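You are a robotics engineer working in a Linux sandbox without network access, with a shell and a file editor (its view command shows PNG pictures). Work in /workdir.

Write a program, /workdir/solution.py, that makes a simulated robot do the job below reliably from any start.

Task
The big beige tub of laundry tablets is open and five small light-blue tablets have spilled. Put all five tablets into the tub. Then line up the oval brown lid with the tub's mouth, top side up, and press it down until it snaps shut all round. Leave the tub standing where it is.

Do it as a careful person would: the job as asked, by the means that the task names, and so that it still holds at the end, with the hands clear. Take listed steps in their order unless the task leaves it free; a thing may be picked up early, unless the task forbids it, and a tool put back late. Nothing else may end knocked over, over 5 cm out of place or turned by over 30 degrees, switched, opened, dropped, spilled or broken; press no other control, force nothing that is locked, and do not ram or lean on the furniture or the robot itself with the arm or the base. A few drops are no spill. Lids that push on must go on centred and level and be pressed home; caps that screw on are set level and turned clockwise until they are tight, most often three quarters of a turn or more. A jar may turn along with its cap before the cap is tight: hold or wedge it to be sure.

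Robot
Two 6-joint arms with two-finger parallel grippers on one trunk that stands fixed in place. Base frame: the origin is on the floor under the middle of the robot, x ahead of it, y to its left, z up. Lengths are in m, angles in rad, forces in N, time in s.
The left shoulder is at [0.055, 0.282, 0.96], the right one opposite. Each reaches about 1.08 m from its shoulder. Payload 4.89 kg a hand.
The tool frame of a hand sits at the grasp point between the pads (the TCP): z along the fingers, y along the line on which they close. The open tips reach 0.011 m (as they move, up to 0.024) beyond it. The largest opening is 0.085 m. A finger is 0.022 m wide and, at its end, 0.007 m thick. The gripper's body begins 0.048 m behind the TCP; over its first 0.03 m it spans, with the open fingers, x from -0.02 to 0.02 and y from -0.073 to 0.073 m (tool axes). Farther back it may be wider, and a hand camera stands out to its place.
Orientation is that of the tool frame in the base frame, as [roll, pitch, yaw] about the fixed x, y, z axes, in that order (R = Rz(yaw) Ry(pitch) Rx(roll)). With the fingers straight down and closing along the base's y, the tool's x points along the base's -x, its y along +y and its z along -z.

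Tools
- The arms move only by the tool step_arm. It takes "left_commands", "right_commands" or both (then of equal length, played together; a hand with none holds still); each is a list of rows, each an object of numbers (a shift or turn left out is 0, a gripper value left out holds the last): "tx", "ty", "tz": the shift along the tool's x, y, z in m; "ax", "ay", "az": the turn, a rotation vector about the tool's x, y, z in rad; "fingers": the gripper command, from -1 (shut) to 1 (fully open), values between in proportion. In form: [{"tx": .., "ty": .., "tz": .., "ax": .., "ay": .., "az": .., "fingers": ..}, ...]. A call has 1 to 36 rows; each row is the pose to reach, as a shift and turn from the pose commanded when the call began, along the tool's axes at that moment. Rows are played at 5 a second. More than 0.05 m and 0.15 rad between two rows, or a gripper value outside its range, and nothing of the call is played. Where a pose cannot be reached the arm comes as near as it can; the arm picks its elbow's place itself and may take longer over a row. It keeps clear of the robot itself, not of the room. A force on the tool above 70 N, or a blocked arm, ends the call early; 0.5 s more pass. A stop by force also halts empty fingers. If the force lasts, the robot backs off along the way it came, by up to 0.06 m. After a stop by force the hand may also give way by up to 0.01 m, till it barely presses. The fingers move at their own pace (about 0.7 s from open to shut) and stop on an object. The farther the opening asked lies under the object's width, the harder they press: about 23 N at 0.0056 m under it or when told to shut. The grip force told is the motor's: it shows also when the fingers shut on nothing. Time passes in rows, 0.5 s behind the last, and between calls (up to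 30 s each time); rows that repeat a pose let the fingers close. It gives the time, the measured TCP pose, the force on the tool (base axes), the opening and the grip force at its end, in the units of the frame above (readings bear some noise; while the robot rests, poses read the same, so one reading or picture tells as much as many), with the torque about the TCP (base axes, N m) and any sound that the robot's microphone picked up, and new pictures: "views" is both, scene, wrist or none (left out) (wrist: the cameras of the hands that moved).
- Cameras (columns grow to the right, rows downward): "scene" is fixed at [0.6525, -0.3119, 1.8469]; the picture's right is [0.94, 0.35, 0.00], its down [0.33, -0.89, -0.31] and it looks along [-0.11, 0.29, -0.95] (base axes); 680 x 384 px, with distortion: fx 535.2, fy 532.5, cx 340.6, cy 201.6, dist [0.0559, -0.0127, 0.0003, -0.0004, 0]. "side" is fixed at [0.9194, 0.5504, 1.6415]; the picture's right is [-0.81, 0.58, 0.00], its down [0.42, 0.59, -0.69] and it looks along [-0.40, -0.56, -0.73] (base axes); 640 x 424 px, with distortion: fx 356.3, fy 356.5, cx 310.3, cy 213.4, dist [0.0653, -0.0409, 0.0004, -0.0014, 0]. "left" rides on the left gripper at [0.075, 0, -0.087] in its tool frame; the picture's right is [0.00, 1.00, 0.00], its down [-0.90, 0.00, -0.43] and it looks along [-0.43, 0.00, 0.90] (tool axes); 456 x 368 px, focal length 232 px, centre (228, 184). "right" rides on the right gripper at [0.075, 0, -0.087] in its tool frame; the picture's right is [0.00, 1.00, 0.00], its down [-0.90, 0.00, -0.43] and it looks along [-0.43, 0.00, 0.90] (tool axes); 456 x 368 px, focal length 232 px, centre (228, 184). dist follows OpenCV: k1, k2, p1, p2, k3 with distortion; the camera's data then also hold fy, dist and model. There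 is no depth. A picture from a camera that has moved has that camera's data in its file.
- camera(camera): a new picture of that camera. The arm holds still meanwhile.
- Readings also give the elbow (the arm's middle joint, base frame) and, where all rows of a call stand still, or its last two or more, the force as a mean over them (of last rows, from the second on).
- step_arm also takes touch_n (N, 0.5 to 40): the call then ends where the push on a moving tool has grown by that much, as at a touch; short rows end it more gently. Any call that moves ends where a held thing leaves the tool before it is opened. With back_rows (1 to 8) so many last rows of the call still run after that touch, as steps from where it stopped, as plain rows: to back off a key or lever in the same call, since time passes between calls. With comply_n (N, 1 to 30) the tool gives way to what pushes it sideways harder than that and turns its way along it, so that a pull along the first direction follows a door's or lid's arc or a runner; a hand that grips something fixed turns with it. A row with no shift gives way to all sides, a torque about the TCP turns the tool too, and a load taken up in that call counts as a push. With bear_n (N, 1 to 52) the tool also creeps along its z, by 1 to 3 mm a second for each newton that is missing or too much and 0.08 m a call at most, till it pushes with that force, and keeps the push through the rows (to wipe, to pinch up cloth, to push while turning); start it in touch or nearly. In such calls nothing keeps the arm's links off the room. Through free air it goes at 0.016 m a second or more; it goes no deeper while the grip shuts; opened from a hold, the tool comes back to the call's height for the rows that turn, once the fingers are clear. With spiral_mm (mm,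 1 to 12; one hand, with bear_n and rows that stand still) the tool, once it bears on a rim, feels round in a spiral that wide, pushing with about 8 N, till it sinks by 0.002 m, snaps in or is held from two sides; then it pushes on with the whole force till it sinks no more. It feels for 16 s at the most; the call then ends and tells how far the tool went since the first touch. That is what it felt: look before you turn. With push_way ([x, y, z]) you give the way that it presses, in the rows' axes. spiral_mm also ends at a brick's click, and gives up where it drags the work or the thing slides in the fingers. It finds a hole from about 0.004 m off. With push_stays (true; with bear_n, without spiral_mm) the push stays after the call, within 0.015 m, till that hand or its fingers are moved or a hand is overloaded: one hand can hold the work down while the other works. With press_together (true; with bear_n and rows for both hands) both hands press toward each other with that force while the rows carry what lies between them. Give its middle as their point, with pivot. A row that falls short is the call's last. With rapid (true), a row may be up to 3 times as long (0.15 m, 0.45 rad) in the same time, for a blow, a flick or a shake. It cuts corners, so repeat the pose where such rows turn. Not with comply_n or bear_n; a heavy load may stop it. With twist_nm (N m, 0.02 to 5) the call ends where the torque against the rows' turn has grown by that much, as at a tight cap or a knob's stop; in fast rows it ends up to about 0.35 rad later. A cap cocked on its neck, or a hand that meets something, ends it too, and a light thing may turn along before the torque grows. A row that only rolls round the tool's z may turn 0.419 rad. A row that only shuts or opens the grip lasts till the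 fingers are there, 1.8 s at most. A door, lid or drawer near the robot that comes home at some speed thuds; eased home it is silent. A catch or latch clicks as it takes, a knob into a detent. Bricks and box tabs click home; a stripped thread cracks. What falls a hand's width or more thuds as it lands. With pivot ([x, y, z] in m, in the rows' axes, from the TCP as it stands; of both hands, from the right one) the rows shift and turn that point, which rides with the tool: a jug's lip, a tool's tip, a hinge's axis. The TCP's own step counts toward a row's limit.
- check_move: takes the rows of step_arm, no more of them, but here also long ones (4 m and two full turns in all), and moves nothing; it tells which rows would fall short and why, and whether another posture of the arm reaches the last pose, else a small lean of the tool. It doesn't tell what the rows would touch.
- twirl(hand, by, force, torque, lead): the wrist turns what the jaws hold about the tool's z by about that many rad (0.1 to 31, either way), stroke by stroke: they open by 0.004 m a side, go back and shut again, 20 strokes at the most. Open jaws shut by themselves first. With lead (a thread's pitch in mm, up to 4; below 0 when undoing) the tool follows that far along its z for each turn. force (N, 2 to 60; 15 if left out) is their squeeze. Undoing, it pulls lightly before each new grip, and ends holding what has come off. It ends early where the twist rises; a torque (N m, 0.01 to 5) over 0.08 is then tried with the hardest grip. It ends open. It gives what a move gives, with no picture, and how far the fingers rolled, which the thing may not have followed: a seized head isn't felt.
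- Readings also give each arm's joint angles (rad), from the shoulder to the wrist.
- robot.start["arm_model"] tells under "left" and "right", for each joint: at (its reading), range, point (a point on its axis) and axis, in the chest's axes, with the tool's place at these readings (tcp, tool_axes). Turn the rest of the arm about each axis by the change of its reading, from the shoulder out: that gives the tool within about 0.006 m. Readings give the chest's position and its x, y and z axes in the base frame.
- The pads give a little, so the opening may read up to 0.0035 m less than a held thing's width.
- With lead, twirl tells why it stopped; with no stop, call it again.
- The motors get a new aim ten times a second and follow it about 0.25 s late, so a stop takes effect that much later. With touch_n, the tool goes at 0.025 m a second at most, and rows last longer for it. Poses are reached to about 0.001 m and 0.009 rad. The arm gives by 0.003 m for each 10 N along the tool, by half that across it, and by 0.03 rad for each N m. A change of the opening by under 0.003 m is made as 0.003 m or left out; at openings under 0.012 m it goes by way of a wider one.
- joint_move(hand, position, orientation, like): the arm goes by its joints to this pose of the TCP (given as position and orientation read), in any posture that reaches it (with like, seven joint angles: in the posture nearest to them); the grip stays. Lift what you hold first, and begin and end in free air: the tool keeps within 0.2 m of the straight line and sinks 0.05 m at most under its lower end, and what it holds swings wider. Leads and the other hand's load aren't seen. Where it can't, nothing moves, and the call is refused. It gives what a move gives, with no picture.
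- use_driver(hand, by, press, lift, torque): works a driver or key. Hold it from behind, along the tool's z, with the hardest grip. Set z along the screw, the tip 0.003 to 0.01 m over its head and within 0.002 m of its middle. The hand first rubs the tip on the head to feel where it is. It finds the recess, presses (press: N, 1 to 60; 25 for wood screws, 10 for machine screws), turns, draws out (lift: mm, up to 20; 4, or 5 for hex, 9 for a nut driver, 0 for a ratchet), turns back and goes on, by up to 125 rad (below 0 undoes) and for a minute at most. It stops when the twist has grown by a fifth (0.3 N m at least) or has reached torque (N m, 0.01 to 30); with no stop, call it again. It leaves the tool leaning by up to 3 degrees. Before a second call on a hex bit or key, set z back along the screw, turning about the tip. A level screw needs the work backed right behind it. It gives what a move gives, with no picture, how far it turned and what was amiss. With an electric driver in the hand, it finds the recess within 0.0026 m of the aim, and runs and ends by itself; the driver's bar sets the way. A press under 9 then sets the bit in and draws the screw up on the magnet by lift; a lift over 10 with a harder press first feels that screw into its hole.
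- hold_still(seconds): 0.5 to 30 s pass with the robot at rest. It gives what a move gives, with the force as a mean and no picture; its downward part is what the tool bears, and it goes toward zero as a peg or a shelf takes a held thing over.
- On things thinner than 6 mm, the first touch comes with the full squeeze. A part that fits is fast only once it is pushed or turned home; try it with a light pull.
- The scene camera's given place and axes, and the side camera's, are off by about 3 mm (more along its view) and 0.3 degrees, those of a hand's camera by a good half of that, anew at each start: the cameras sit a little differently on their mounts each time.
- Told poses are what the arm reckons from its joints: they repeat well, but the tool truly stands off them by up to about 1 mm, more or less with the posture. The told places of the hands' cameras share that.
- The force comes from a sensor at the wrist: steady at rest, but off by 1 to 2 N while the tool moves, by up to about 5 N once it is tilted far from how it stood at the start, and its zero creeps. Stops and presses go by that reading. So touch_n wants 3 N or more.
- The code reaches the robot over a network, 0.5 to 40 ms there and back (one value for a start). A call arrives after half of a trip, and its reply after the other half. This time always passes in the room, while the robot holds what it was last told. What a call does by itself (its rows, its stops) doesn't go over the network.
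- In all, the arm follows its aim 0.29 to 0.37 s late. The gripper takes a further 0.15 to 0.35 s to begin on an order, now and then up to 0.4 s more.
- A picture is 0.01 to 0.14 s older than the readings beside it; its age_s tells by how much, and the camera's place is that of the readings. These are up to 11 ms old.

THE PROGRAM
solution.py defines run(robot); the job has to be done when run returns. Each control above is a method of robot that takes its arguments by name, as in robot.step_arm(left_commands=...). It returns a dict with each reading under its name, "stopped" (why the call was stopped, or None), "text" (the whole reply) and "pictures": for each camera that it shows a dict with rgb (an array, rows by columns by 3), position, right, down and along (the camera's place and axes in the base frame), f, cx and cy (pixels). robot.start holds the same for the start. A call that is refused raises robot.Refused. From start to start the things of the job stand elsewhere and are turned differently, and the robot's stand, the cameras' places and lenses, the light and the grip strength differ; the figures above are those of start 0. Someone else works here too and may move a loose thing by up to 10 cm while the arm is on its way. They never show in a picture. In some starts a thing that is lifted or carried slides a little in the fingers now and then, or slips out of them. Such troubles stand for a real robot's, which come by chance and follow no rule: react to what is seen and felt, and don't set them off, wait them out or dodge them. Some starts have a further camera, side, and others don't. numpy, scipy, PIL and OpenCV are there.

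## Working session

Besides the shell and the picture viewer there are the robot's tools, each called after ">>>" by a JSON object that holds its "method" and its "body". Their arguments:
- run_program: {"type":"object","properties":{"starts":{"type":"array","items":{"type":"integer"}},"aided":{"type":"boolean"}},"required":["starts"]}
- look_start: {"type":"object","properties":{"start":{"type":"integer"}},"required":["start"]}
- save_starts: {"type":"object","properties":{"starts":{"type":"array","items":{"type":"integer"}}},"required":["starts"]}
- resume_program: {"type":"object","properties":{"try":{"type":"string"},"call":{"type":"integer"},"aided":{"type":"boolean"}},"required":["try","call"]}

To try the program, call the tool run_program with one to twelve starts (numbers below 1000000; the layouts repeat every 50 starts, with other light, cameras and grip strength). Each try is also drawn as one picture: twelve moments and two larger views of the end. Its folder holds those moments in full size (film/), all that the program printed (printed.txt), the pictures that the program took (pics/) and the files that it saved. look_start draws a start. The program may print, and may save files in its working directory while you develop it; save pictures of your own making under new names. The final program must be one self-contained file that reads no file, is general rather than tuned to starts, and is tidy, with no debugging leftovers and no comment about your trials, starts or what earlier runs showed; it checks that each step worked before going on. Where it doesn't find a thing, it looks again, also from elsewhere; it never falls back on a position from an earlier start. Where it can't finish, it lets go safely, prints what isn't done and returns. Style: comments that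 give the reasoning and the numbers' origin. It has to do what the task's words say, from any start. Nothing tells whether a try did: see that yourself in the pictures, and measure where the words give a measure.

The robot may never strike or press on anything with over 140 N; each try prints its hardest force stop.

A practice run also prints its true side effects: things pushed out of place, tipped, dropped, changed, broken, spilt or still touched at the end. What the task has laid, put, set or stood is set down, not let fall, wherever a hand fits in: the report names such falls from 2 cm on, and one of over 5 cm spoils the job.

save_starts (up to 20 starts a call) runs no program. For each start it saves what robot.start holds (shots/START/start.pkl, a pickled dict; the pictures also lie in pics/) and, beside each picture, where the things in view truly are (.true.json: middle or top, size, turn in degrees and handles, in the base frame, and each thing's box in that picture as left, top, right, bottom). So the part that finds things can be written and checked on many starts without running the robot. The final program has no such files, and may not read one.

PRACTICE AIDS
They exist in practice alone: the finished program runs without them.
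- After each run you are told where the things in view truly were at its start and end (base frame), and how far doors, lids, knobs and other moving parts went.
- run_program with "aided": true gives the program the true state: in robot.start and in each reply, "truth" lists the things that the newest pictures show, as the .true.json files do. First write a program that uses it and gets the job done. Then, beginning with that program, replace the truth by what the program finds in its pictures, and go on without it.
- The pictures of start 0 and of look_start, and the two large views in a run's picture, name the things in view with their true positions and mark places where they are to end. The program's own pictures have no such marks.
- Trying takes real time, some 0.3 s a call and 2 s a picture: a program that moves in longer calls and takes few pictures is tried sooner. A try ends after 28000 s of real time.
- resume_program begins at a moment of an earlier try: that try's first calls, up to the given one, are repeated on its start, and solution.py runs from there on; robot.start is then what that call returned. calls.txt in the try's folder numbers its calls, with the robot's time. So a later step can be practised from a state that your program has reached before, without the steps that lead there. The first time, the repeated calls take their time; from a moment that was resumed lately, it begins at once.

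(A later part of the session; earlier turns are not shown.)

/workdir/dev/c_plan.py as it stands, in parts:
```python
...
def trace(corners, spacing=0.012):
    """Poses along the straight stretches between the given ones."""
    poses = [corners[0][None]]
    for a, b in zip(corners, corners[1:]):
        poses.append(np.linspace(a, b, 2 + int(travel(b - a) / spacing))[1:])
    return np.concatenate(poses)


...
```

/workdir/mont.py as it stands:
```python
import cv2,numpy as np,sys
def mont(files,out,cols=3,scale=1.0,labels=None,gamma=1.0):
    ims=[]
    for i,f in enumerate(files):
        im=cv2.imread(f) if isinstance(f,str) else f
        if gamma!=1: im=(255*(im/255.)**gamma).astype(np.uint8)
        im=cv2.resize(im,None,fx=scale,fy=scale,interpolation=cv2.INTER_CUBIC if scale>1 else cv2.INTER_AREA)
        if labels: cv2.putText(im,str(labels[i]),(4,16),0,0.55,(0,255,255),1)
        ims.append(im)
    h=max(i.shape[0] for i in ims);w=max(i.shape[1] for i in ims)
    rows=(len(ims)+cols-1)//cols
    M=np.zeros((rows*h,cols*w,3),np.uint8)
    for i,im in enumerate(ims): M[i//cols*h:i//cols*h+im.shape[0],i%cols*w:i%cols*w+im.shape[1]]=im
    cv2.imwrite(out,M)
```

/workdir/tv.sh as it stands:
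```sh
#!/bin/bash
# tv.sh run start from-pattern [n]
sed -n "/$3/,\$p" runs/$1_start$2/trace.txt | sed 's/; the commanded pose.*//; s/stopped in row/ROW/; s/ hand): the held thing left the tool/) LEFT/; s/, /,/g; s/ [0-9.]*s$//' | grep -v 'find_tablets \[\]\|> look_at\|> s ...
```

>>> {"method": "run_program", "body": {"starts": [74,75,76,77,78,79,80,83,86,88,89,90]}}

```text
start 74: the program ran to its end; ended at 221 s after 114 calls; force stops 0; side effects: none; picture: runs/026_start74/film.png
truly, at the start (base frame, m): laundry tablet middle [0.867, 0.092, 0.775], turned -114.0 degrees; laundry tablet tub middle [0.75, 0.01, 0.872], turned -90.0 degrees; laundry tablet middle [0.757, 0.269, 0.775], turned 170.0 degrees; laundry tablet middle [0.634, 0.268, 0.775], turned 124.0 degrees; laundry tablet middle [0.828, 0.195, 0.775], turned 13.0 degrees; laundry tablet middle [0.634, 0.145, 0.775], turned -131.0 degrees
truly, at the end (base frame, m): laundry tablet middle [0.787, 0.022, 0.788], turned 179.0 degrees; laundry tablet tub middle [0.751, 0.01, 0.872], turned -90.0 degrees; laundry tablet middle [0.751, 0.01, 0.779], turned 179.0 degrees; laundry tablet middle [0.753, 0.048, 0.784], turned 176.0 degrees; laundry tablet middle [0.713, 0.009, 0.779], turned -89.0 degrees; laundry tablet middle [0.745, 0.009, 0.797], turned -113.0 degrees
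truly, parts that move: top desk drawer slides from 0 (shut) to 400 (open) mm: 0 at the start, 0 to 0 on the way, 0 at the end; contact plate of the iron dock slides from 0 (shut) to 4 (open) mm: -0 at the start, -0 to -0 on the way, -0 at the end; iron dial turns from 0 (shut) to 180 (open) degrees: 180 at the start, 180 to 180 on the way, 180 at the end; iron box lid turns from 0 (shut) to 110 (open) degrees: 100 at the start, 100 to 100 on the way, 100 at the end; iron box flap turns from 0 (shut) to 150 (open) degrees: 11.9 at the start, 11.9 to 11.9 on the way, 11.9 at the end; wide desk drawer slides from 0 (shut) to 400 (open) mm: 0 at the start, 0 to 0 on the way, 0 at the end; clothes peg jaw turns from 0 (shut) to 18 (open) degrees: -0 at the start, -0 to -0 on the way, -0 at the end; clothes peg jaw turns from 0 (shut) to 18 (open) degrees: -0 at the start, -0 to -0 on the way, -0 at the end

start 75: the program ran to its end; ended at 228 s after 112 calls; force stops 0; side effects: none; picture: runs/026_start75/film.png
truly, at the start (base frame, m): laundry tablet middle [0.652, 0.202, 0.775], turned 168.0 degrees; laundry tablet tub middle [0.748, 0.01, 0.872], turned 116.0 degrees; laundry tablet middle [0.595, 0.229, 0.775], turned -30.0 degrees; laundry tablet middle [0.578, 0.046, 0.775], turned 80.0 degrees; laundry tablet middle [0.807, 0.249, 0.775], turned 50.0 degrees; laundry tablet middle [0.541, -0.026, 0.775], turned 80.0 degrees
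truly, at the end (base frame, m): laundry tablet middle [0.727, -0.015, 0.779], turned 37.0 degrees; laundry tablet tub middle [0.748, 0.009, 0.872], turned 116.0 degrees; laundry tablet middle [0.745, 0.031, 0.779], turned 62.0 degrees; laundry tablet middle [0.769, -0.012, 0.81], turned -6.0 degrees; laundry tablet middle [0.768, -0.024, 0.784], turned 32.0 degrees; laundry tablet middle [0.772, 0.009, 0.788], turned 6.0 degrees
truly, parts that move: top desk drawer slides from 0 (shut) to 400 (open) mm: 0 at the start, 0 to 0 on the way, 0 at the end; contact plate of the iron dock slides from 0 (shut) to 4 (open) mm: -0 at the start, -0 to -0 on the way, -0 at the end; iron dial turns from 0 (shut) to 180 (open) degrees: 180 at the start, 180 to 180 on the way, 180 at the end; iron box lid turns from 0 (shut) to 110 (open) degrees: 100 at the start, 100 to 100 on the way, 100 at the end; iron box flap turns from 0 (shut) to 150 (open) degrees: 11.9 at the start, 11.9 to 11.9 on the way, 11.9 at the end; wide desk drawer slides from 0 (shut) to 400 (open) mm: 0 at the start, 0 to 0 on the way, 0 at the end; clothes peg jaw turns from 0 (shut) to 18 (open) degrees: -0 at the start, -0 to -0 on the way, -0 at the end; clothes peg jaw turns from 0 (shut) to 18 (open) degrees: -0 at the start, -0 to -0 on the way, -0 at the end

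start 76: the program ran to its end; ended at 243 s after 118 calls; force stops 0; side effects: none; picture: runs/026_start76/film.png
truly, at the start (base frame, m): laundry tablet middle [0.774, 0.201, 0.775], turned 115.0 degrees; laundry tablet tub middle [0.692, 0.002, 0.872], turned 75.0 degrees; laundry tablet middle [0.664, 0.218, 0.775], turned -175.0 degrees; laundry tablet middle [0.829, 0.28, 0.775], turned 56.0 degrees; laundry tablet middle [0.888, 0.196, 0.775], turned 172.0 degrees; laundry tablet middle [0.83, 0.144, 0.775], turned 18.0 degrees
truly, at the end (base frame, m): laundry tablet middle [0.686, -0.003, 0.797], turned 148.0 degrees; laundry tablet tub middle [0.693, 0.001, 0.872], turned 75.0 degrees; laundry tablet middle [0.67, -0.051, 0.779], turned 149.0 degrees; laundry tablet middle [0.696, -0.005, 0.779], turned -40.0 degrees; laundry tablet middle [0.704, 0.037, 0.784], turned 158.0 degrees; laundry tablet middle [0.679, -0.003, 0.815], turned 140.0 degrees
truly, parts that move: contact plate of the iron dock slides from 0 (shut) to 4 (open) mm: -0 at the start, -0 to -0 on the way, -0 at the end; top desk drawer slides from 0 (shut) to 400 (open) mm: 0 at the start, 0 to 0 on the way, 0 at the end; iron dial turns from 0 (shut) to 180 (open) degrees: 180 at the start, 180 to 180 on the way, 180 at the end; iron box flap turns from 0 (shut) to 150 (open) degrees: 11.9 at the start, 11.9 to 11.9 on the way, 11.9 at the end; iron box lid turns from 0 (shut) to 110 (open) degrees: 100 at the start, 100 to 100 on the way, 100 at the end; clothes peg jaw turns from 0 (shut) to 18 (open) degrees: -0 at the start, -0 to -0 on the way, -0 at the end; wide desk drawer slides from 0 (shut) to 400 (open) mm: 0 at the start, 0 to 0 on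 the way, 0 at the end; clothes peg jaw turns from 0 (shut) to 18 (open) degrees: -0 at the start, -0 to -0 on the way, -0 at the end

start 77: the program ran to its end; ended at 268 s after 132 calls; force stops 0; side effects: none; picture: runs/026_start77/film.png
truly, at the start (base frame, m): laundry tablet middle [0.871, 0.082, 0.775], turned 142.0 degrees; laundry tablet tub middle [0.743, -0.068, 0.872], turned 152.0 degrees; laundry tablet middle [0.598, 0.099, 0.775], turned -157.0 degrees; laundry tablet middle [0.656, 0.181, 0.775], turned 106.0 degrees; laundry tablet middle [0.878, 0.225, 0.775], turned 14.0 degrees; laundry tablet middle [0.791, 0.13, 0.775], turned 26.0 degrees
truly, at the end (base frame, m): laundry tablet middle [0.721, -0.076, 0.787], turned -50.0 degrees; laundry tablet tub middle [0.743, -0.068, 0.872], turned 152.0 degrees; laundry tablet middle [0.743, -0.02, 0.791], turned 34.0 degrees; laundry tablet middle [0.688, -0.019, 0.786], turned 38.0 degrees; laundry tablet middle [0.766, -0.072, 0.779], turned 60.0 degrees; laundry tablet middle [0.693, -0.054, 0.779], turned 40.0 degrees
truly, parts that move: contact plate of the iron dock slides from 0 (shut) to 4 (open) mm: -0 at the start, -0 to -0 on the way, -0 at the end; iron dial turns from 0 (shut) to 180 (open) degrees: 180 at the start, 180 to 180 on the way, 180 at the end; top desk drawer slides from 0 (shut) to 400 (open) mm: 0 at the start, 0 to 0 on the way, 0 at the end; iron box lid turns from 0 (shut) to 110 (open) degrees: 100 at the start, 100 to 100 on the way, 100 at the end; iron box flap turns from 0 (shut) to 150 (open) degrees: 11.9 at the start, 11.9 to 11.9 on the way, 11.9 at the end; clothes peg jaw turns from 0 (shut) to 18 (open) degrees: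 -0 at the start, -0 to -0 on the way, -0 at the end; wide desk drawer slides from 0 (shut) to 400 (open) mm: 0 at the start, 0 to 0 on the way, 0 at the end; clothes peg jaw turns from 0 (shut) to 18 (open) degrees: -0 at the start, -0 to -0 on the way, -0 at the end
Trying again: the tablet slipped out of the fingers.
Trying again: the fingers missed a tablet.

start 78: the program ran to its end; ended at 277 s after 138 calls; force stops 0; side effects: none; picture: runs/026_start78/film.png
truly, at the start (base frame, m): laundry tablet middle [0.82, 0.178, 0.775], turned 104.0 degrees; laundry tablet tub middle [0.745, -0.047, 0.872], turned -97.0 degrees; laundry tablet middle [0.68, 0.203, 0.775], turned -47.0 degrees; laundry tablet middle [0.76, 0.296, 0.775], turned -106.0 degrees; laundry tablet middle [0.883, 0.131, 0.775], turned 144.0 degrees; laundry tablet middle [0.59, 0.156, 0.775], turned -127.0 degrees
truly, at the end (base frame, m): laundry tablet middle [0.744, -0.048, 0.779], turned 26.0 degrees; laundry tablet tub middle [0.744, -0.047, 0.872], turned -97.0 degrees; laundry tablet middle [0.786, -0.047, 0.789], turned -149.0 degrees; laundry tablet middle [0.725, -0.009, 0.779], turned -54.0 degrees; laundry tablet middle [0.761, -0.094, 0.784], turned -140.0 degrees; laundry tablet middle [0.713, -0.07, 0.784], turned -45.0 degrees
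truly, parts that move: top desk drawer slides from 0 (shut) to 400 (open) mm: 0 at the start, 0 to 0 on the way, 0 at the end; contact plate of the iron dock slides from 0 (shut) to 4 (open) mm: -0 at the start, -0 to -0 on the way, -0 at the end; iron dial turns from 0 (shut) to 180 (open) degrees: 180 at the start, 180 to 180 on the way, 180 at the end; iron box flap turns from 0 (shut) to 150 (open) degrees: 11.9 at the start, 11.9 to 11.9 on the way, 11.9 at the end; iron box lid turns from 0 (shut) to 110 (open) degrees: 100 at the start, 100 to 100 on the way, 100 at the end; clothes peg jaw turns from 0 (shut) to 18 (open) degrees: -0 at the start, -0 to -0 on the way, -0 at the end; clothes peg jaw turns from 0 (shut) to 18 (open) degrees: -0 at the start, -0 to -0 on the way, -0 at the end; clothes peg jaw turns from 0 (shut) to 18 (open) degrees: -0 at the start, -0 to -0 on the way, -0 at the end
Trying again: the tablet slipped out of the fingers.
Trying again: the tablet slipped out of the fingers.

start 79: the program ran to its end; ended at 292 s after 149 calls; force stops 0; side effects: none; picture: runs/026_start79/film.png
truly, at the start (base frame, m): laundry tablet middle [0.794, 0.095, 0.775], turned -167.0 degrees; laundry tablet tub middle [0.744, -0.067, 0.872], turned -2.0 degrees; laundry tablet middle [0.655, 0.279, 0.775], turned -69.0 degrees; laundry tablet middle [0.728, 0.197, 0.775], turned 73.0 degrees; laundry tablet middle [0.659, 0.101, 0.775], turned -19.0 degrees; laundry tablet middle [0.818, 0.202, 0.775], turned 98.0 degrees
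truly, at the end (base frame, m): laundry tablet middle [0.748, -0.062, 0.848], turned 95.0 degrees; laundry tablet tub middle [0.744, -0.067, 0.872], turned -2.0 degrees; laundry tablet middle [0.752, -0.071, 0.784], turned -31.0 degrees; laundry tablet middle [0.738, -0.075, 0.825], turned 94.0 degrees; laundry tablet middle [0.796, -0.086, 0.779], turned -135.0 degrees; laundry tablet middle [0.741, -0.069, 0.807], turned 78.0 degrees
truly, parts that move: top desk drawer slides from 0 (shut) to 400 (open) mm: 0 at the start, 0 to 0 on the way, 0 at the end; contact plate of the iron dock slides from 0 (shut) to 4 (open) mm: -0 at the start, -0 to -0 on the way, -0 at the end; iron dial turns from 0 (shut) to 180 (open) degrees: 180 at the start, 180 to 180 on the way, 180 at the end; iron box flap turns from 0 (shut) to 150 (open) degrees: 11.9 at the start, 11.9 to 11.9 on the way, 11.9 at the end; clothes peg jaw turns from 0 (shut) to 18 (open) degrees: -0 at the start, -0 to -0 on the way, -0 at the end; clothes peg jaw turns from 0 (shut) to 18 (open) degrees: -0 at the start, -0 to -0 on the way, -0 at the end; wide desk drawer slides from 0 (shut) to 400 (open) mm: 0 at the start, 0 to 0 on the way, 0 at the end; iron box lid turns from 0 (shut) to 110 (open) degrees: 100 at the start, 100 to 100 on the way, 100 at the end
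Trying again: the fingers missed a tablet.
Trying again: the tablet slipped out of the fingers.

start 80: the program ran to its end; ended at 231 s after 111 calls; force stops 0; side effects: none; picture: runs/026_start80/film.png
truly, at the start (base frame, m): laundry tablet middle [0.87, 0.228, 0.775], turned -150.0 degrees; laundry tablet tub middle [0.755, -0.021, 0.872], turned 175.0 degrees; laundry tablet middle [0.876, 0.288, 0.775], turned 20.0 degrees; laundry tablet middle [0.69, 0.214, 0.775], turned 174.0 degrees; laundry tablet middle [0.68, 0.28, 0.775], turned 161.0 degrees; laundry tablet middle [0.6, 0.118, 0.775], turned 161.0 degrees
truly, at the end (base frame, m): laundry tablet middle [0.8, -0.018, 0.784], turned -94.0 degrees; laundry tablet tub middle [0.755, -0.022, 0.872], turned 175.0 degrees; laundry tablet middle [0.758, -0.021, 0.784], turned -82.0 degrees; laundry tablet middle [0.694, -0.019, 0.784], turned 104.0 degrees; laundry tablet middle [0.82, -0.025, 0.789], turned -22.0 degrees; laundry tablet middle [0.753, -0.036, 0.807], turned 77.0 degrees
truly, parts that move: contact plate of the iron dock slides from 0 (shut) to 4 (open) mm: -0 at the start, -0 to -0 on the way, -0 at the end; iron dial turns from 0 (shut) to 180 (open) degrees: 180 at the start, 180 to 180 on the way, 180 at the end; top desk drawer slides from 0 (shut) to 400 (open) mm: 0 at the start, 0 to 0 on the way, 0 at the end; iron box lid turns from 0 (shut) to 110 (open) degrees: 100 at the start, 100 to 100 on the way, 100 at the end; iron box flap turns from 0 (shut) to 150 (open) degrees: 11.9 at the start, 11.9 to 11.9 on the way, 11.9 at the end; clothes peg jaw turns from 0 (shut) to 18 (open) degrees: -0 at the start, -0 to -0 on the way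, -0 at the end; clothes peg jaw turns from 0 (shut) to 18 (open) degrees: -0 at the start, -0 to -0 on the way, -0 at the end; wide desk drawer slides from 0 (shut) to 400 (open) mm: 0 at the start, 0 to 0 on the way, 0 at the end

start 83: the program ran to its end; ended at 228 s after 113 calls; force stops 0; side effects: none; picture: runs/026_start83/film.png
truly, at the start (base frame, m): laundry tablet middle [0.82, 0.19, 0.775], turned 112.0 degrees; laundry tablet tub middle [0.752, -0.02, 0.872], turned 135.0 degrees; laundry tablet middle [0.884, 0.292, 0.775], turned -15.0 degrees; laundry tablet middle [0.627, 0.26, 0.775], turned 134.0 degrees; laundry tablet middle [0.609, 0.15, 0.775], turned 111.0 degrees; laundry tablet middle [0.677, 0.174, 0.775], turned -14.0 degrees
truly, at the end (base frame, m): laundry tablet middle [0.788, -0.005, 0.787], turned 32.0 degrees; laundry tablet tub middle [0.752, -0.02, 0.872], turned 135.0 degrees; laundry tablet middle [0.793, -0.055, 0.779], turned 92.0 degrees; laundry tablet middle [0.751, -0.023, 0.779], turned 49.0 degrees; laundry tablet middle [0.744, -0.021, 0.797], turned 147.0 degrees; laundry tablet middle [0.709, 0.025, 0.784], turned 48.0 degrees
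truly, parts that move: contact plate of the iron dock slides from 0 (shut) to 4 (open) mm: -0 at the start, -0 to -0 on the way, -0 at the end; top desk drawer slides from 0 (shut) to 400 (open) mm: 0 at the start, 0 to 0 on the way, 0 at the end; iron dial turns from 0 (shut) to 180 (open) degrees: 180 at the start, 180 to 180 on the way, 180 at the end; iron box lid turns from 0 (shut) to 110 (open) degrees: 100 at the start, 100 to 100 on the way, 100 at the end; iron box flap turns from 0 (shut) to 150 (open) degrees: 11.9 at the start, 11.9 to 11.9 on the way, 11.9 at the end; clothes peg jaw turns from 0 (shut) to 18 (open) degrees: -0 at the start, -0 to -0 on the way, -0 at the end; clothes peg jaw turns from 0 (shut) to 18 (open) degrees: -0 at the start, -0 to -0 on the way, -0 at the end; wide desk drawer slides from 0 (shut) to 400 (open) mm: 0 at the start, 0 to 0 on the way, 0 at the end

start 86: the program ran to its end; ended at 238 s after 120 calls; force stops 0; side effects: none; picture: runs/026_start86/film.png
truly, at the start (base frame, m): laundry tablet middle [0.776, 0.16, 0.775], turned -125.0 degrees; laundry tablet tub middle [0.742, -0.081, 0.872], turned 129.0 degrees; laundry tablet middle [0.678, 0.162, 0.775], turned -118.0 degrees; laundry tablet middle [0.636, 0.22, 0.775], turned -151.0 degrees; laundry tablet middle [0.929, 0.059, 0.775], turned 23.0 degrees; laundry tablet middle [0.731, 0.085, 0.775], turned -161.0 degrees
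truly, at the end (base frame, m): laundry tablet middle [0.741, -0.085, 0.797], turned -149.0 degrees; laundry tablet tub middle [0.742, -0.082, 0.872], turned 129.0 degrees; laundry tablet middle [0.743, -0.082, 0.779], turned -141.0 degrees; laundry tablet middle [0.77, -0.108, 0.789], turned -65.0 degrees; laundry tablet middle [0.716, -0.108, 0.789], turned -65.0 degrees; laundry tablet middle [0.771, -0.057, 0.789], turned 115.0 degrees
truly, parts that move: top desk drawer slides from 0 (shut) to 400 (open) mm: 0 at the start, 0 to 0 on the way, 0 at the end; iron dial turns from 0 (shut) to 180 (open) degrees: 180 at the start, 180 to 180 on the way, 180 at the end; iron box flap turns from 0 (shut) to 150 (open) degrees: 11.9 at the start, 11.9 to 11.9 on the way, 11.9 at the end; iron box lid turns from 0 (shut) to 110 (open) degrees: 100 at the start, 100 to 100 on the way, 100 at the end; clothes peg jaw turns from 0 (shut) to 18 (open) degrees: -0 at the start, -0 to -0 on the way, -0 at the end; clothes peg jaw turns from 0 (shut) to 18 (open) degrees: -0 at the start, -0 to -0 on the way, -0 at the end; wide desk drawer slides from 0 (shut) to 400 (open) mm: 0 at the start, 0 to 0 on the way, 0 at the end; contact plate of the iron dock slides from 0 (shut) to 4 (open) mm: -0 at the start, -0 to -0 on the way, -0 at the end
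Trying again: the fingers missed a tablet.

start 88: the program ran to its end; ended at 221 s after 114 calls; force stops 0; side effects: none; picture: runs/026_start88/film.png
truly, at the start (base frame, m): laundry tablet middle [0.634, 0.268, 0.775], turned -2.0 degrees; laundry tablet tub middle [0.838, -0.089, 0.872], turned 90.0 degrees; laundry tablet middle [0.642, 0.205, 0.775], turned 62.0 degrees; laundry tablet middle [0.734, 0.222, 0.775], turned -165.0 degrees; laundry tablet middle [0.89, 0.161, 0.775], turned 81.0 degrees; laundry tablet middle [0.626, 0.11, 0.775], turned -164.0 degrees
truly, at the end (base frame, m): laundry tablet middle [0.843, -0.143, 0.779], turned -100.0 degrees; laundry tablet tub middle [0.839, -0.089, 0.872], turned 91.0 degrees; laundry tablet middle [0.798, -0.104, 0.784], turned 96.0 degrees; laundry tablet middle [0.825, -0.102, 0.789], turned 87.0 degrees; laundry tablet middle [0.869, -0.11, 0.779], turned 165.0 degrees; laundry tablet middle [0.869, -0.072, 0.779], turned -179.0 degrees
truly, parts that move: top desk drawer slides from 0 (shut) to 400 (open) mm: 0 at the start, 0 to 0 on the way, 0 at the end; contact plate of the iron dock slides from 0 (shut) to 4 (open) mm: -0 at the start, -0 to -0 on the way, -0 at the end; iron dial turns from 0 (shut) to 180 (open) degrees: 180 at the start, 180 to 180 on the way, 180 at the end; iron box lid turns from 0 (shut) to 110 (open) degrees: 100 at the start, 100 to 100 on the way, 100 at the end; iron box flap turns from 0 (shut) to 150 (open) degrees: 11.9 at the start, 11.9 to 11.9 on the way, 11.9 at the end; clothes peg jaw turns from 0 (shut) to 18 (open) degrees: -0 at the start, -0 to -0 on the way, -0 at the end; clothes peg jaw turns from 0 (shut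) to 18 (open) degrees: -0 at the start, -0 to -0 on the way, -0 at the end; wide desk drawer slides from 0 (shut) to 400 (open) mm: 0 at the start, 0 to 0 on the way, 0 at the end

start 89: the program ran to its end; ended at 237 s after 116 calls; force stops 0; side effects: none; picture: runs/026_start89/film.png
truly, at the start (base frame, m): laundry tablet middle [0.739, 0.329, 0.775], turned 131.0 degrees; laundry tablet tub middle [0.844, 0.008, 0.872], turned 170.0 degrees; laundry tablet middle [0.655, 0.228, 0.775], turned -178.0 degrees; laundry tablet middle [0.649, 0.106, 0.775], turned -106.0 degrees; laundry tablet middle [0.798, 0.191, 0.775], turned -116.0 degrees; laundry tablet middle [0.641, 0.336, 0.775], turned 22.0 degrees
truly, at the end (base frame, m): laundry tablet middle [0.806, 0.039, 0.779], turned 25.0 degrees; laundry tablet tub middle [0.844, 0.008, 0.872], turned 170.0 degrees; laundry tablet middle [0.832, 0.016, 0.779], turned -130.0 degrees; laundry tablet middle [0.873, -0.028, 0.779], turned -165.0 degrees; laundry tablet middle [0.887, 0.025, 0.779], turned -128.0 degrees; laundry tablet middle [0.914, -0.007, 0.79], turned -171.0 degrees
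truly, parts that move: top desk drawer slides from 0 (shut) to 400 (open) mm: 0 at the start, 0 to 0 on the way, 0 at the end; iron dial turns from 0 (shut) to 180 (open) degrees: 180 at the start, 180 to 180 on the way, 180 at the end; iron box lid turns from 0 (shut) to 110 (open) degrees: 100 at the start, 100 to 100 on the way, 100 at the end; iron box flap turns from 0 (shut) to 150 (open) degrees: 11.9 at the start, 11.9 to 11.9 on the way, 11.9 at the end; clothes peg jaw turns from 0 (shut) to 18 (open) degrees: -0 at the start, -0 to -0 on the way, -0 at the end; clothes peg jaw turns from 0 (shut) to 18 (open) degrees: -0 at the start, -0 to -0 on the way, -0 at the end; contact plate of the iron dock slides from 0 (shut) to 4 (open) mm: -0 at the start, -0 to -0 on the way, -0 at the end; wide desk drawer slides from 0 (shut) to 400 (open) mm: 0 at the start, 0 to 0 on the way, 0 at the end
Trying again: the fingers missed a tablet.

start 90: the program ran to its end; ended at 252 s after 120 calls; force stops 0; side effects: none; picture: runs/026_start90/film.png
truly, at the start (base frame, m): laundry tablet middle [0.794, 0.206, 0.775], turned 137.0 degrees; laundry tablet tub middle [0.734, -0.023, 0.872], turned 107.0 degrees; laundry tablet middle [0.848, 0.28, 0.775], turned -166.0 degrees; laundry tablet middle [0.65, 0.292, 0.775], turned 102.0 degrees; laundry tablet middle [0.868, 0.14, 0.775], turned 89.0 degrees; laundry tablet middle [0.727, 0.277, 0.775], turned -82.0 degrees
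truly, at the end (base frame, m): laundry tablet middle [0.699, 0.018, 0.784], turned -114.0 degrees; laundry tablet tub middle [0.734, -0.023, 0.872], turned 107.0 degrees; laundry tablet middle [0.707, -0.063, 0.784], turned 123.0 degrees; laundry tablet middle [0.751, -0.033, 0.779], turned 22.0 degrees; laundry tablet middle [0.743, 0.039, 0.787], turned -35.0 degrees; laundry tablet middle [0.73, 0.009, 0.779], turned -56.0 degrees
truly, parts that move: top desk drawer slides from 0 (shut) to 400 (open) mm: 0 at the start, 0 to 0 on the way, 0 at the end; contact plate of the iron dock slides from 0 (shut) to 4 (open) mm: -0 at the start, -0 to -0 on the way, -0 at the end; iron dial turns from 0 (shut) to 180 (open) degrees: 180 at the start, 180 to 180 on the way, 180 at the end; iron box lid turns from 0 (shut) to 110 (open) degrees: 100 at the start, 100 to 100 on the way, 100 at the end; iron box flap turns from 0 (shut) to 150 (open) degrees: 11.9 at the start, 11.9 to 11.9 on the way, 11.9 at the end; clothes peg jaw turns from 0 (shut) to 18 (open) degrees: -0 at the start, -0 to -0 on the way, -0 at the end; clothes peg jaw turns from 0 (shut) to 18 (open) degrees: -0 at the start, -0 to -0 on the way, -0 at the end; clothes peg jaw turns from 0 (shut) to 18 (open) degrees: -0 at the start, -0 to -0 on the way, -0 at the end
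Trying again: the fingers missed a tablet.
```

```bash
cd /workdir && cat > chk.py <<'E'
import sys,glob,re,cv2,numpy as np
from mont import mont
ims=[];ls=[]
for run in sys.argv[1:]:
  for d in sorted(glob.glob(f'runs/{run}_start*'),key=lambda d:int(d.split('start')[1])):
    s=d.split('start')[1]
    try:
        t=open(d+'/trace.txt').read()
        snap=re.search(r'F \[[^\]]*, ([-\d.]+)\][^\n]*heard: snap',t)
        i=t.rfind('> lid_lies_true'); fp=re.search(r'follow_print O\((\[[^\]]*\]) y(\S+) s(\S+) t([\d.]+)',t[i:])
        j=t.rfind('> measure_mouth'); fm=re.findall(r'fit_mouth O\((\[[^\]]*\]) y(\S+) s(\S+)',t[j:])[1]
        off=np.array(eval(fp.group(1)))-np.array(eval(fm[0]))
        print(s,'snap',snap and snap.group(1),'lid-mouth mm',(off*1000).round(1),'yaw %.1f'%((float(fp.group(2))-float(fm[1])+90)%180-90),'score',fp.group(3),fm[2],'tilt',fp.group(4),'lays',t.count('> lay_lid'),'presses',t.count('> press_lid'),'recover',t.count('> recover'),'search',t.count('> search_tablets'))
    except Exception as e: print(s,'no trace',type(e).__name__)
    im=cv2.imread(d+'/film.png'); ims.append(im[620:980,0:640]); ls.append(s)
mont(ims,'m.png',cols=3,labels=ls,scale=0.66)
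E
python chk.py 025; python chk.py 026
```

```text
52 snap 31.4 lid-mouth mm [0.7 0.6 1.2] yaw 0.2 score 0.99 0.97 tilt 0.1 lays 1 presses 3 recover 0 search 0
55 snap 21.2 lid-mouth mm [0.6 0.8 0.9] yaw 0.4 score 1.00 0.82 tilt 0.2 lays 1 presses 3 recover 1 search 0
56 snap 21.8 lid-mouth mm [0.5 0.1 0.3] yaw 0.3 score 1.00 0.80 tilt 0.4 lays 1 presses 3 recover 2 search 0
58 snap 21.0 lid-mouth mm [-0.1  0.2  0.3] yaw 0.0 score 0.99 0.84 tilt 0.5 lays 2 presses 3 recover 1 search 0
59 snap 30.2 lid-mouth mm [0.1 1.  0.3] yaw 0.3 score 1.00 0.97 tilt 0.4 lays 1 presses 3 recover 0 search 0
67 snap 23.8 lid-mouth mm [0.3 0.7 0.6] yaw 0.2 score 0.99 0.74 tilt 0.2 lays 1 presses 3 recover 1 search 0
68 snap 26.1 lid-mouth mm [1.  0.5 1.5] yaw 0.3 score 0.99 0.85 tilt 0.1 lays 1 presses 3 recover 0 search 0
69 snap 23.6 lid-mouth mm [-0.4  0.2  0.3] yaw -0.3 score 1.00 0.88 tilt 0.2 lays 1 presses 3 recover 1 search 0
70 snap 30.4 lid-mouth mm [0.  0.1 0.7] yaw -0.4 score 0.99 0.98 tilt 0.1 lays 1 presses 3 recover 1 search 0
71 snap 23.0 lid-mouth mm [0.5 0.3 0.9] yaw -0.1 score 0.99 0.89 tilt 0.0 lays 1 presses 3 recover 0 search 0
74 snap 28.0 lid-mouth mm [0.5 0.7 1.2] yaw -1.2 score 1.00 0.99 tilt 0.1 lays 1 presses 3 recover 0 search 0
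75 snap 29.4 lid-mouth mm [-0.5  0.1  0.5] yaw -0.3 score 1.00 0.88 tilt 0.2 lays 1 presses 3 recover 0 search 0
76 snap 31.4 lid-mouth mm [ 0.4 -0.3  0.5] yaw -0.1 score 1.00 0.95 tilt 0.5 lays 1 presses 3 recover 0 search 0
77 snap 22.0 lid-mouth mm [ 0.   0.4 -0.1] yaw -0.5 score 1.00 0.78 tilt 0.1 lays 1 presses 3 recover 2 search 0
78 snap 22.6 lid-mouth mm [0.1 1.2 1.3] yaw 0.1 score 0.99 0.98 tilt 0.4 lays 1 presses 3 recover 2 search 0
79 snap 32.5 lid-mouth mm [0.  0.6 0.6] yaw -2.6 score 1.00 0.82 tilt 0.4 lays 1 presses 3 recover 2 search 1
80 snap 29.6 lid-mouth mm [0.2 0.4 1.1] yaw 0.6 score 1.00 0.81 tilt 0.1 lays 1 presses 3 recover 0 search 0
83 snap 21.7 lid-mouth mm [0.1 0.6 0.5] yaw -0.5 score 1.00 0.87 tilt 0.7 lays 1 presses 3 recover 0 search 0
86 snap 16.0 lid-mouth mm [-0.3  0.   0.5] yaw -0.1 score 0.99 0.89 tilt 0.1 lays 1 presses 3 recover 1 search 0
88 snap 25.4 lid-mouth mm [0.2 0.6 0.4] yaw 0.2 score 1.00 1.00 tilt 0.1 lays 1 presses 3 recover 0 search 0
89 snap 18.4 lid-mouth mm [0.8 0.6 0.5] yaw 0.4 score 1.00 0.81 tilt 0.1 lays 1 presses 3 recover 1 search 0
90 snap 16.6 lid-mouth mm [-0.2  0.3  0.5] yaw -0.2 score 1.00 0.91 tilt 0.3 lays 1 presses 3 recover 1 search 0
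```

View /workdir/m.png

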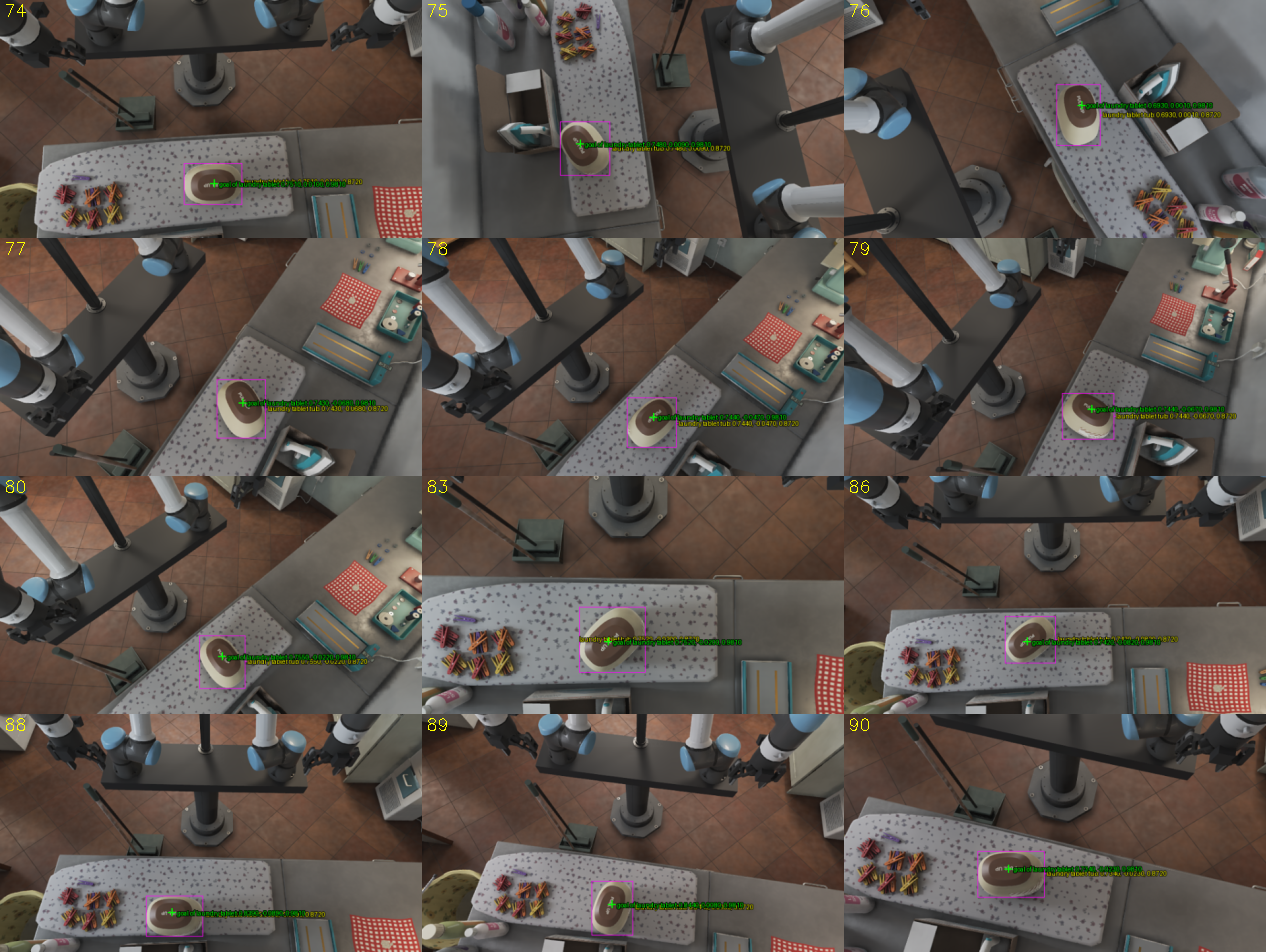

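```bash
cd /workdir && ./tv.sh 026 79 '> carry_lid' 48 200; grep -B8 -A36 '> recover the tablet slipped' runs/026_start79/trace.txt | cut -c1-200
```

```text
> carry_lid
    lid_carry [right,1,O([0.7419,-0.0677,0.9779] y-1.9 s0.90 t0.0),0]
> measure_mouth right
  #100 t215 r n14 [0.7727,-0.069,1.055] [-2.0,0.2,-0.3] F [-0.6,0.2,0.5] w 0.0851 0.0 
  #101 pic right
    fit_mouth O([0.744,-0.0679,0.9781] y-2.5 s0.63 t0.0)
    fit_mouth O([0.7434,-0.0684,0.9798] y-2.2 s0.82 t0.0)
> measure_lid right
  #102 t220 r n22 [0.7474,-0.2826,0.8506] [-89.8,-0.1,0.4] F [0.5,0.5,0.0] w 0.0851 0.0 
  #103 pic right
    find_lid O([0.748,-0.251,0.766] y90.0 s0.84 t0.0)
    fit_lid O([0.749,-0.2493,0.7673] y89.9 s0.78 t0.0)
> pinch_lid
  #104 t222 r n4 [0.7489,-0.3171,0.8081] [-90.3,0.1,-0.1] F [0.0,0.1,0.0] w 0.0851 0.0 
  #105 t224 r n4 [0.7489,-0.3168,0.7802] [-89.8,-0.0,-0.1] F [0.4,0.2,0.2] w 0.0851 0.0 
  #106 t225 r n4 [0.7486,-0.3089,0.7801] [-90.3,0.0,-0.1] F [-0.1,0.1,0.4] w 0.0851 0.1 
  #107 t228 r n2 [0.7485,-0.3089,0.7804] [-90.3,0.0,-0.1] F [-0.4,-0.4,2.0] w 0.0832 19.1 
  #108 t229 r n2 [0.7485,-0.3089,0.7804] [-90.3,0.0,-0.1] F [-1.9,-0.5,3.9] w 0.0832 19.5 
  #109 t230 r n6 [0.7493,-0.3092,0.8039] [-90.3,-0.2,0.2] F [-0.4,0.0,0.0] w 0.0832 19.2 
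> lay_lid
  #110 t237 r n29 [0.8016,-0.0703,1.0163] [-2.3,0.1,-0.2] F [0.0,-0.2,0.3] w 0.0832 19.0 
  #111 pic right
    follow_print O([0.7414,-0.0687,1.0022] y-2.1 s0.93 t2.4)
  #112 t239 r n6 [0.8043,-0.0704,0.9991] [-2.3,-2.3,0.3] F [-0.5,0.1,0.2] w 0.0832 18.7 
  #113 pic right
    follow_print O([0.7425,-0.0682,0.9883] y-2.1 s0.94 t2.6)
  #114 t241 r n5 [0.8047,-0.0697,0.995] [-2.3,0.2,0.0] F [-0.6,0.3,0.0] w 0.0832 18.9 
  #115 t242 r n2 [0.8047,-0.0707,0.9963] [-2.4,0.2,0.0] F [-0.1,0.6,-0.1] w 0.0832 19.1 
  #116 t243 r n2 [0.8039,-0.071,0.9951] [-2.5,0.6,0.3] F [0.2,0.6,0.4] w 0.0832 18.8 
  #117 t244 r n2 [0.8049,-0.0704,0.995] [-2.0,0.1,0.0] F [-0.4,0.6,0.1] w 0.0832 18.6 
  #118 t246 r n2 [0.8056,-0.0713,0.9951] [-2.0,0.1,0.0] F [-0.1,-0.1,0.4] w 0.0851 0.0 
  #119 t248 r n6 [0.8118,-0.0711,1.0206] [-2.5,0.6,0.3] F [-0.6,-0.1,0.0] w 0.0851 0.1 
> has_snapped
> lid_lies_true
  #120 t249 r n4 [0.775,-0.0696,1.0576] [-2.5,-0.4,0.3] F [-0.5,0.1,0.7] w 0.0851 0.1 
  #121 pic right
    follow_print O([0.7434,-0.0678,0.9804] y-4.8 s1.00 t0.4)
> press_lid
  #122 t252 r n2 [0.7752,-0.0697,1.0574] [-2.5,-0.4,0.3] F [0.0,-0.3,0.4] w 0.0 14.9 
  #123 t253 r n4 [0.7434,-0.0687,1.0355] [-2.5,-0.1,-0.2] F [0.0,0.5,0.6] w 0.0 14.6 
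> has_snapped
  #124 t255 r n4 [0.7436,-0.0686,1.0242] [-2.5,-0.0,-0.1] F [-0.1,-0.2,5.1] w 0.0 9.8 
> has_snapped
  #125 t256 r n2 [0.7436,-0.0685,1.0241] [-2.5,0.2,0.0] F [-0.3,-0.3,12.8] w 0.0 9.7 
> has_snapped
  #126 t257 r n2 [0.7437,-0.0684,1.024] [-2.5,0.3,0.1] F [-0.3,-0.4,19.5] w 0.0 10.5 
> has_snapped
  #127 t258 r n2 [0.7439,-0.0682,1.0237] [-2.5,0.4,0.1] F [-1.5,-1.1,26.8] w 0.0 10.1 
    find_tablets [T([0.795, 0.097] y12 h18 s0.73)] 0.5s
    tablet_grasp G(left m0.023 [0.795, 0.097, 0.792, -2.932, -0.0, -0.0] o0.052 w0.028) 0.1s
  #68 t150 l n6 [0.7949, 0.0965, 0.8635] [-167.8, -0.2, 0.2] F [0.2, -0.6, -0.4] w 0.0525 0.1 
  #69 t154 l n7 [0.795, 0.097, 0.7914] [-168.3, 0.2, 0.0] F [-0.9, 0.5, 0.4] w 0.0525 0.1 
  #70 t156 l n2 [0.795, 0.0969, 0.7916] [-168.3, 0.2, 0.0] F [-0.9, 0.2, 0.3] w 0.0281 20.2 
  #71 t158 l n8 [0.7947, 0.0971, 0.8683] [-167.8, 0.2, 0.0] F [-0.4, -1.3, -1.0] w 0.0281 20.2 
> put_in_tub
  #72 t160 l n21 [0.7925, 0.0677, 1.0102] [-164.1, -1.2, 2.4] F [0.0, 0.3, -0.6] w 0.0 15.0 stopped in row 5 (left hand): the held thing left the tool; the commanded pose is now the measured one heard
> recover the tablet slipped out of the fingers
> let_go
> survey
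  #73 t165 l n24 [0.3999, 0.3994, 1.2201] [-0.1, -0.2, -0.1] F [-0.3, 0.0, -0.4] w 0.0 15.0 
  #74 t167 l n2 [0.3999, 0.3996, 1.2201] [-0.1, -0.2, -0.1] F [-0.3, -0.4, -0.5] w 0.0851 0.1 
  #75 pic scene
  #76 pic right
  #77 pic left
> note_things
    find_tablets [] 0.2s
    find_tablets [] 0.4s
    find_tablets [] 0.2s
    find_lid O([0.747, -0.252, 0.766] y90.0 s0.91 t0.0) 0.3s
    fit_mouth O([0.7435, -0.0699, 0.978] y-1.5 s0.96 t0.0) 0.0s
    fit_mouth O([0.7435, -0.0698, 0.9779] y-1.2 s0.97 t0.0) 0.1s
    find_tub O([0.7435, -0.0698, 0.9779] y-1.2 s0.97 t0.0) 0.3s
> search_tablets
> survey
  #78 pic scene
  #79 pic right
  #80 pic left
> note_things
    find_tablets [] 0.2s
    find_tablets [] 0.4s
    find_tablets [] 0.2s
    find_lid O([0.747, -0.252, 0.766] y90.0 s0.91 t0.0) 0.3s
    fit_mouth O([0.7435, -0.0699, 0.978] y-1.4 s0.99 t0.0) 0.0s
    fit_mouth O([0.7435, -0.0699, 0.9779] y-1.4 s0.98 t0.0) 0.0s
    find_tub O([0.7435, -0.0699, 0.9779] y-1.4 s0.98 t0.0) 0.3s
> look_at left
  #81 t174 l n14 [0.7331, 0.1336, 0.9986] [-0.1, 0.1, -0.1] F [-0.8, -0.1, -0.7] w 0.0851 0.0 
  #82 pic left
    find_tablets [T([0.786, 0.039] y76 h28 s0.59)] 0.4s
    tablet_grasp G(left m0.023 [0.787, 0.044, 0.795, -1.815, -0.073, -0.291] o0.042 w0.018) 0.1s
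> take_tablet
  #83 t176 l n2 [0.7331, 0.1337, 0.9985] [-0.1, 0.1, -0.1] F [-0.4, -0.2, -0.3] w 0.0419 0.1 
  #84 t181 l n19 [0.7925, 0.0641, 0.8614] [-103.8, -4.0, -16.6] F [-0.3, 0.8, 0.2] w 0.0419 0.0 
```

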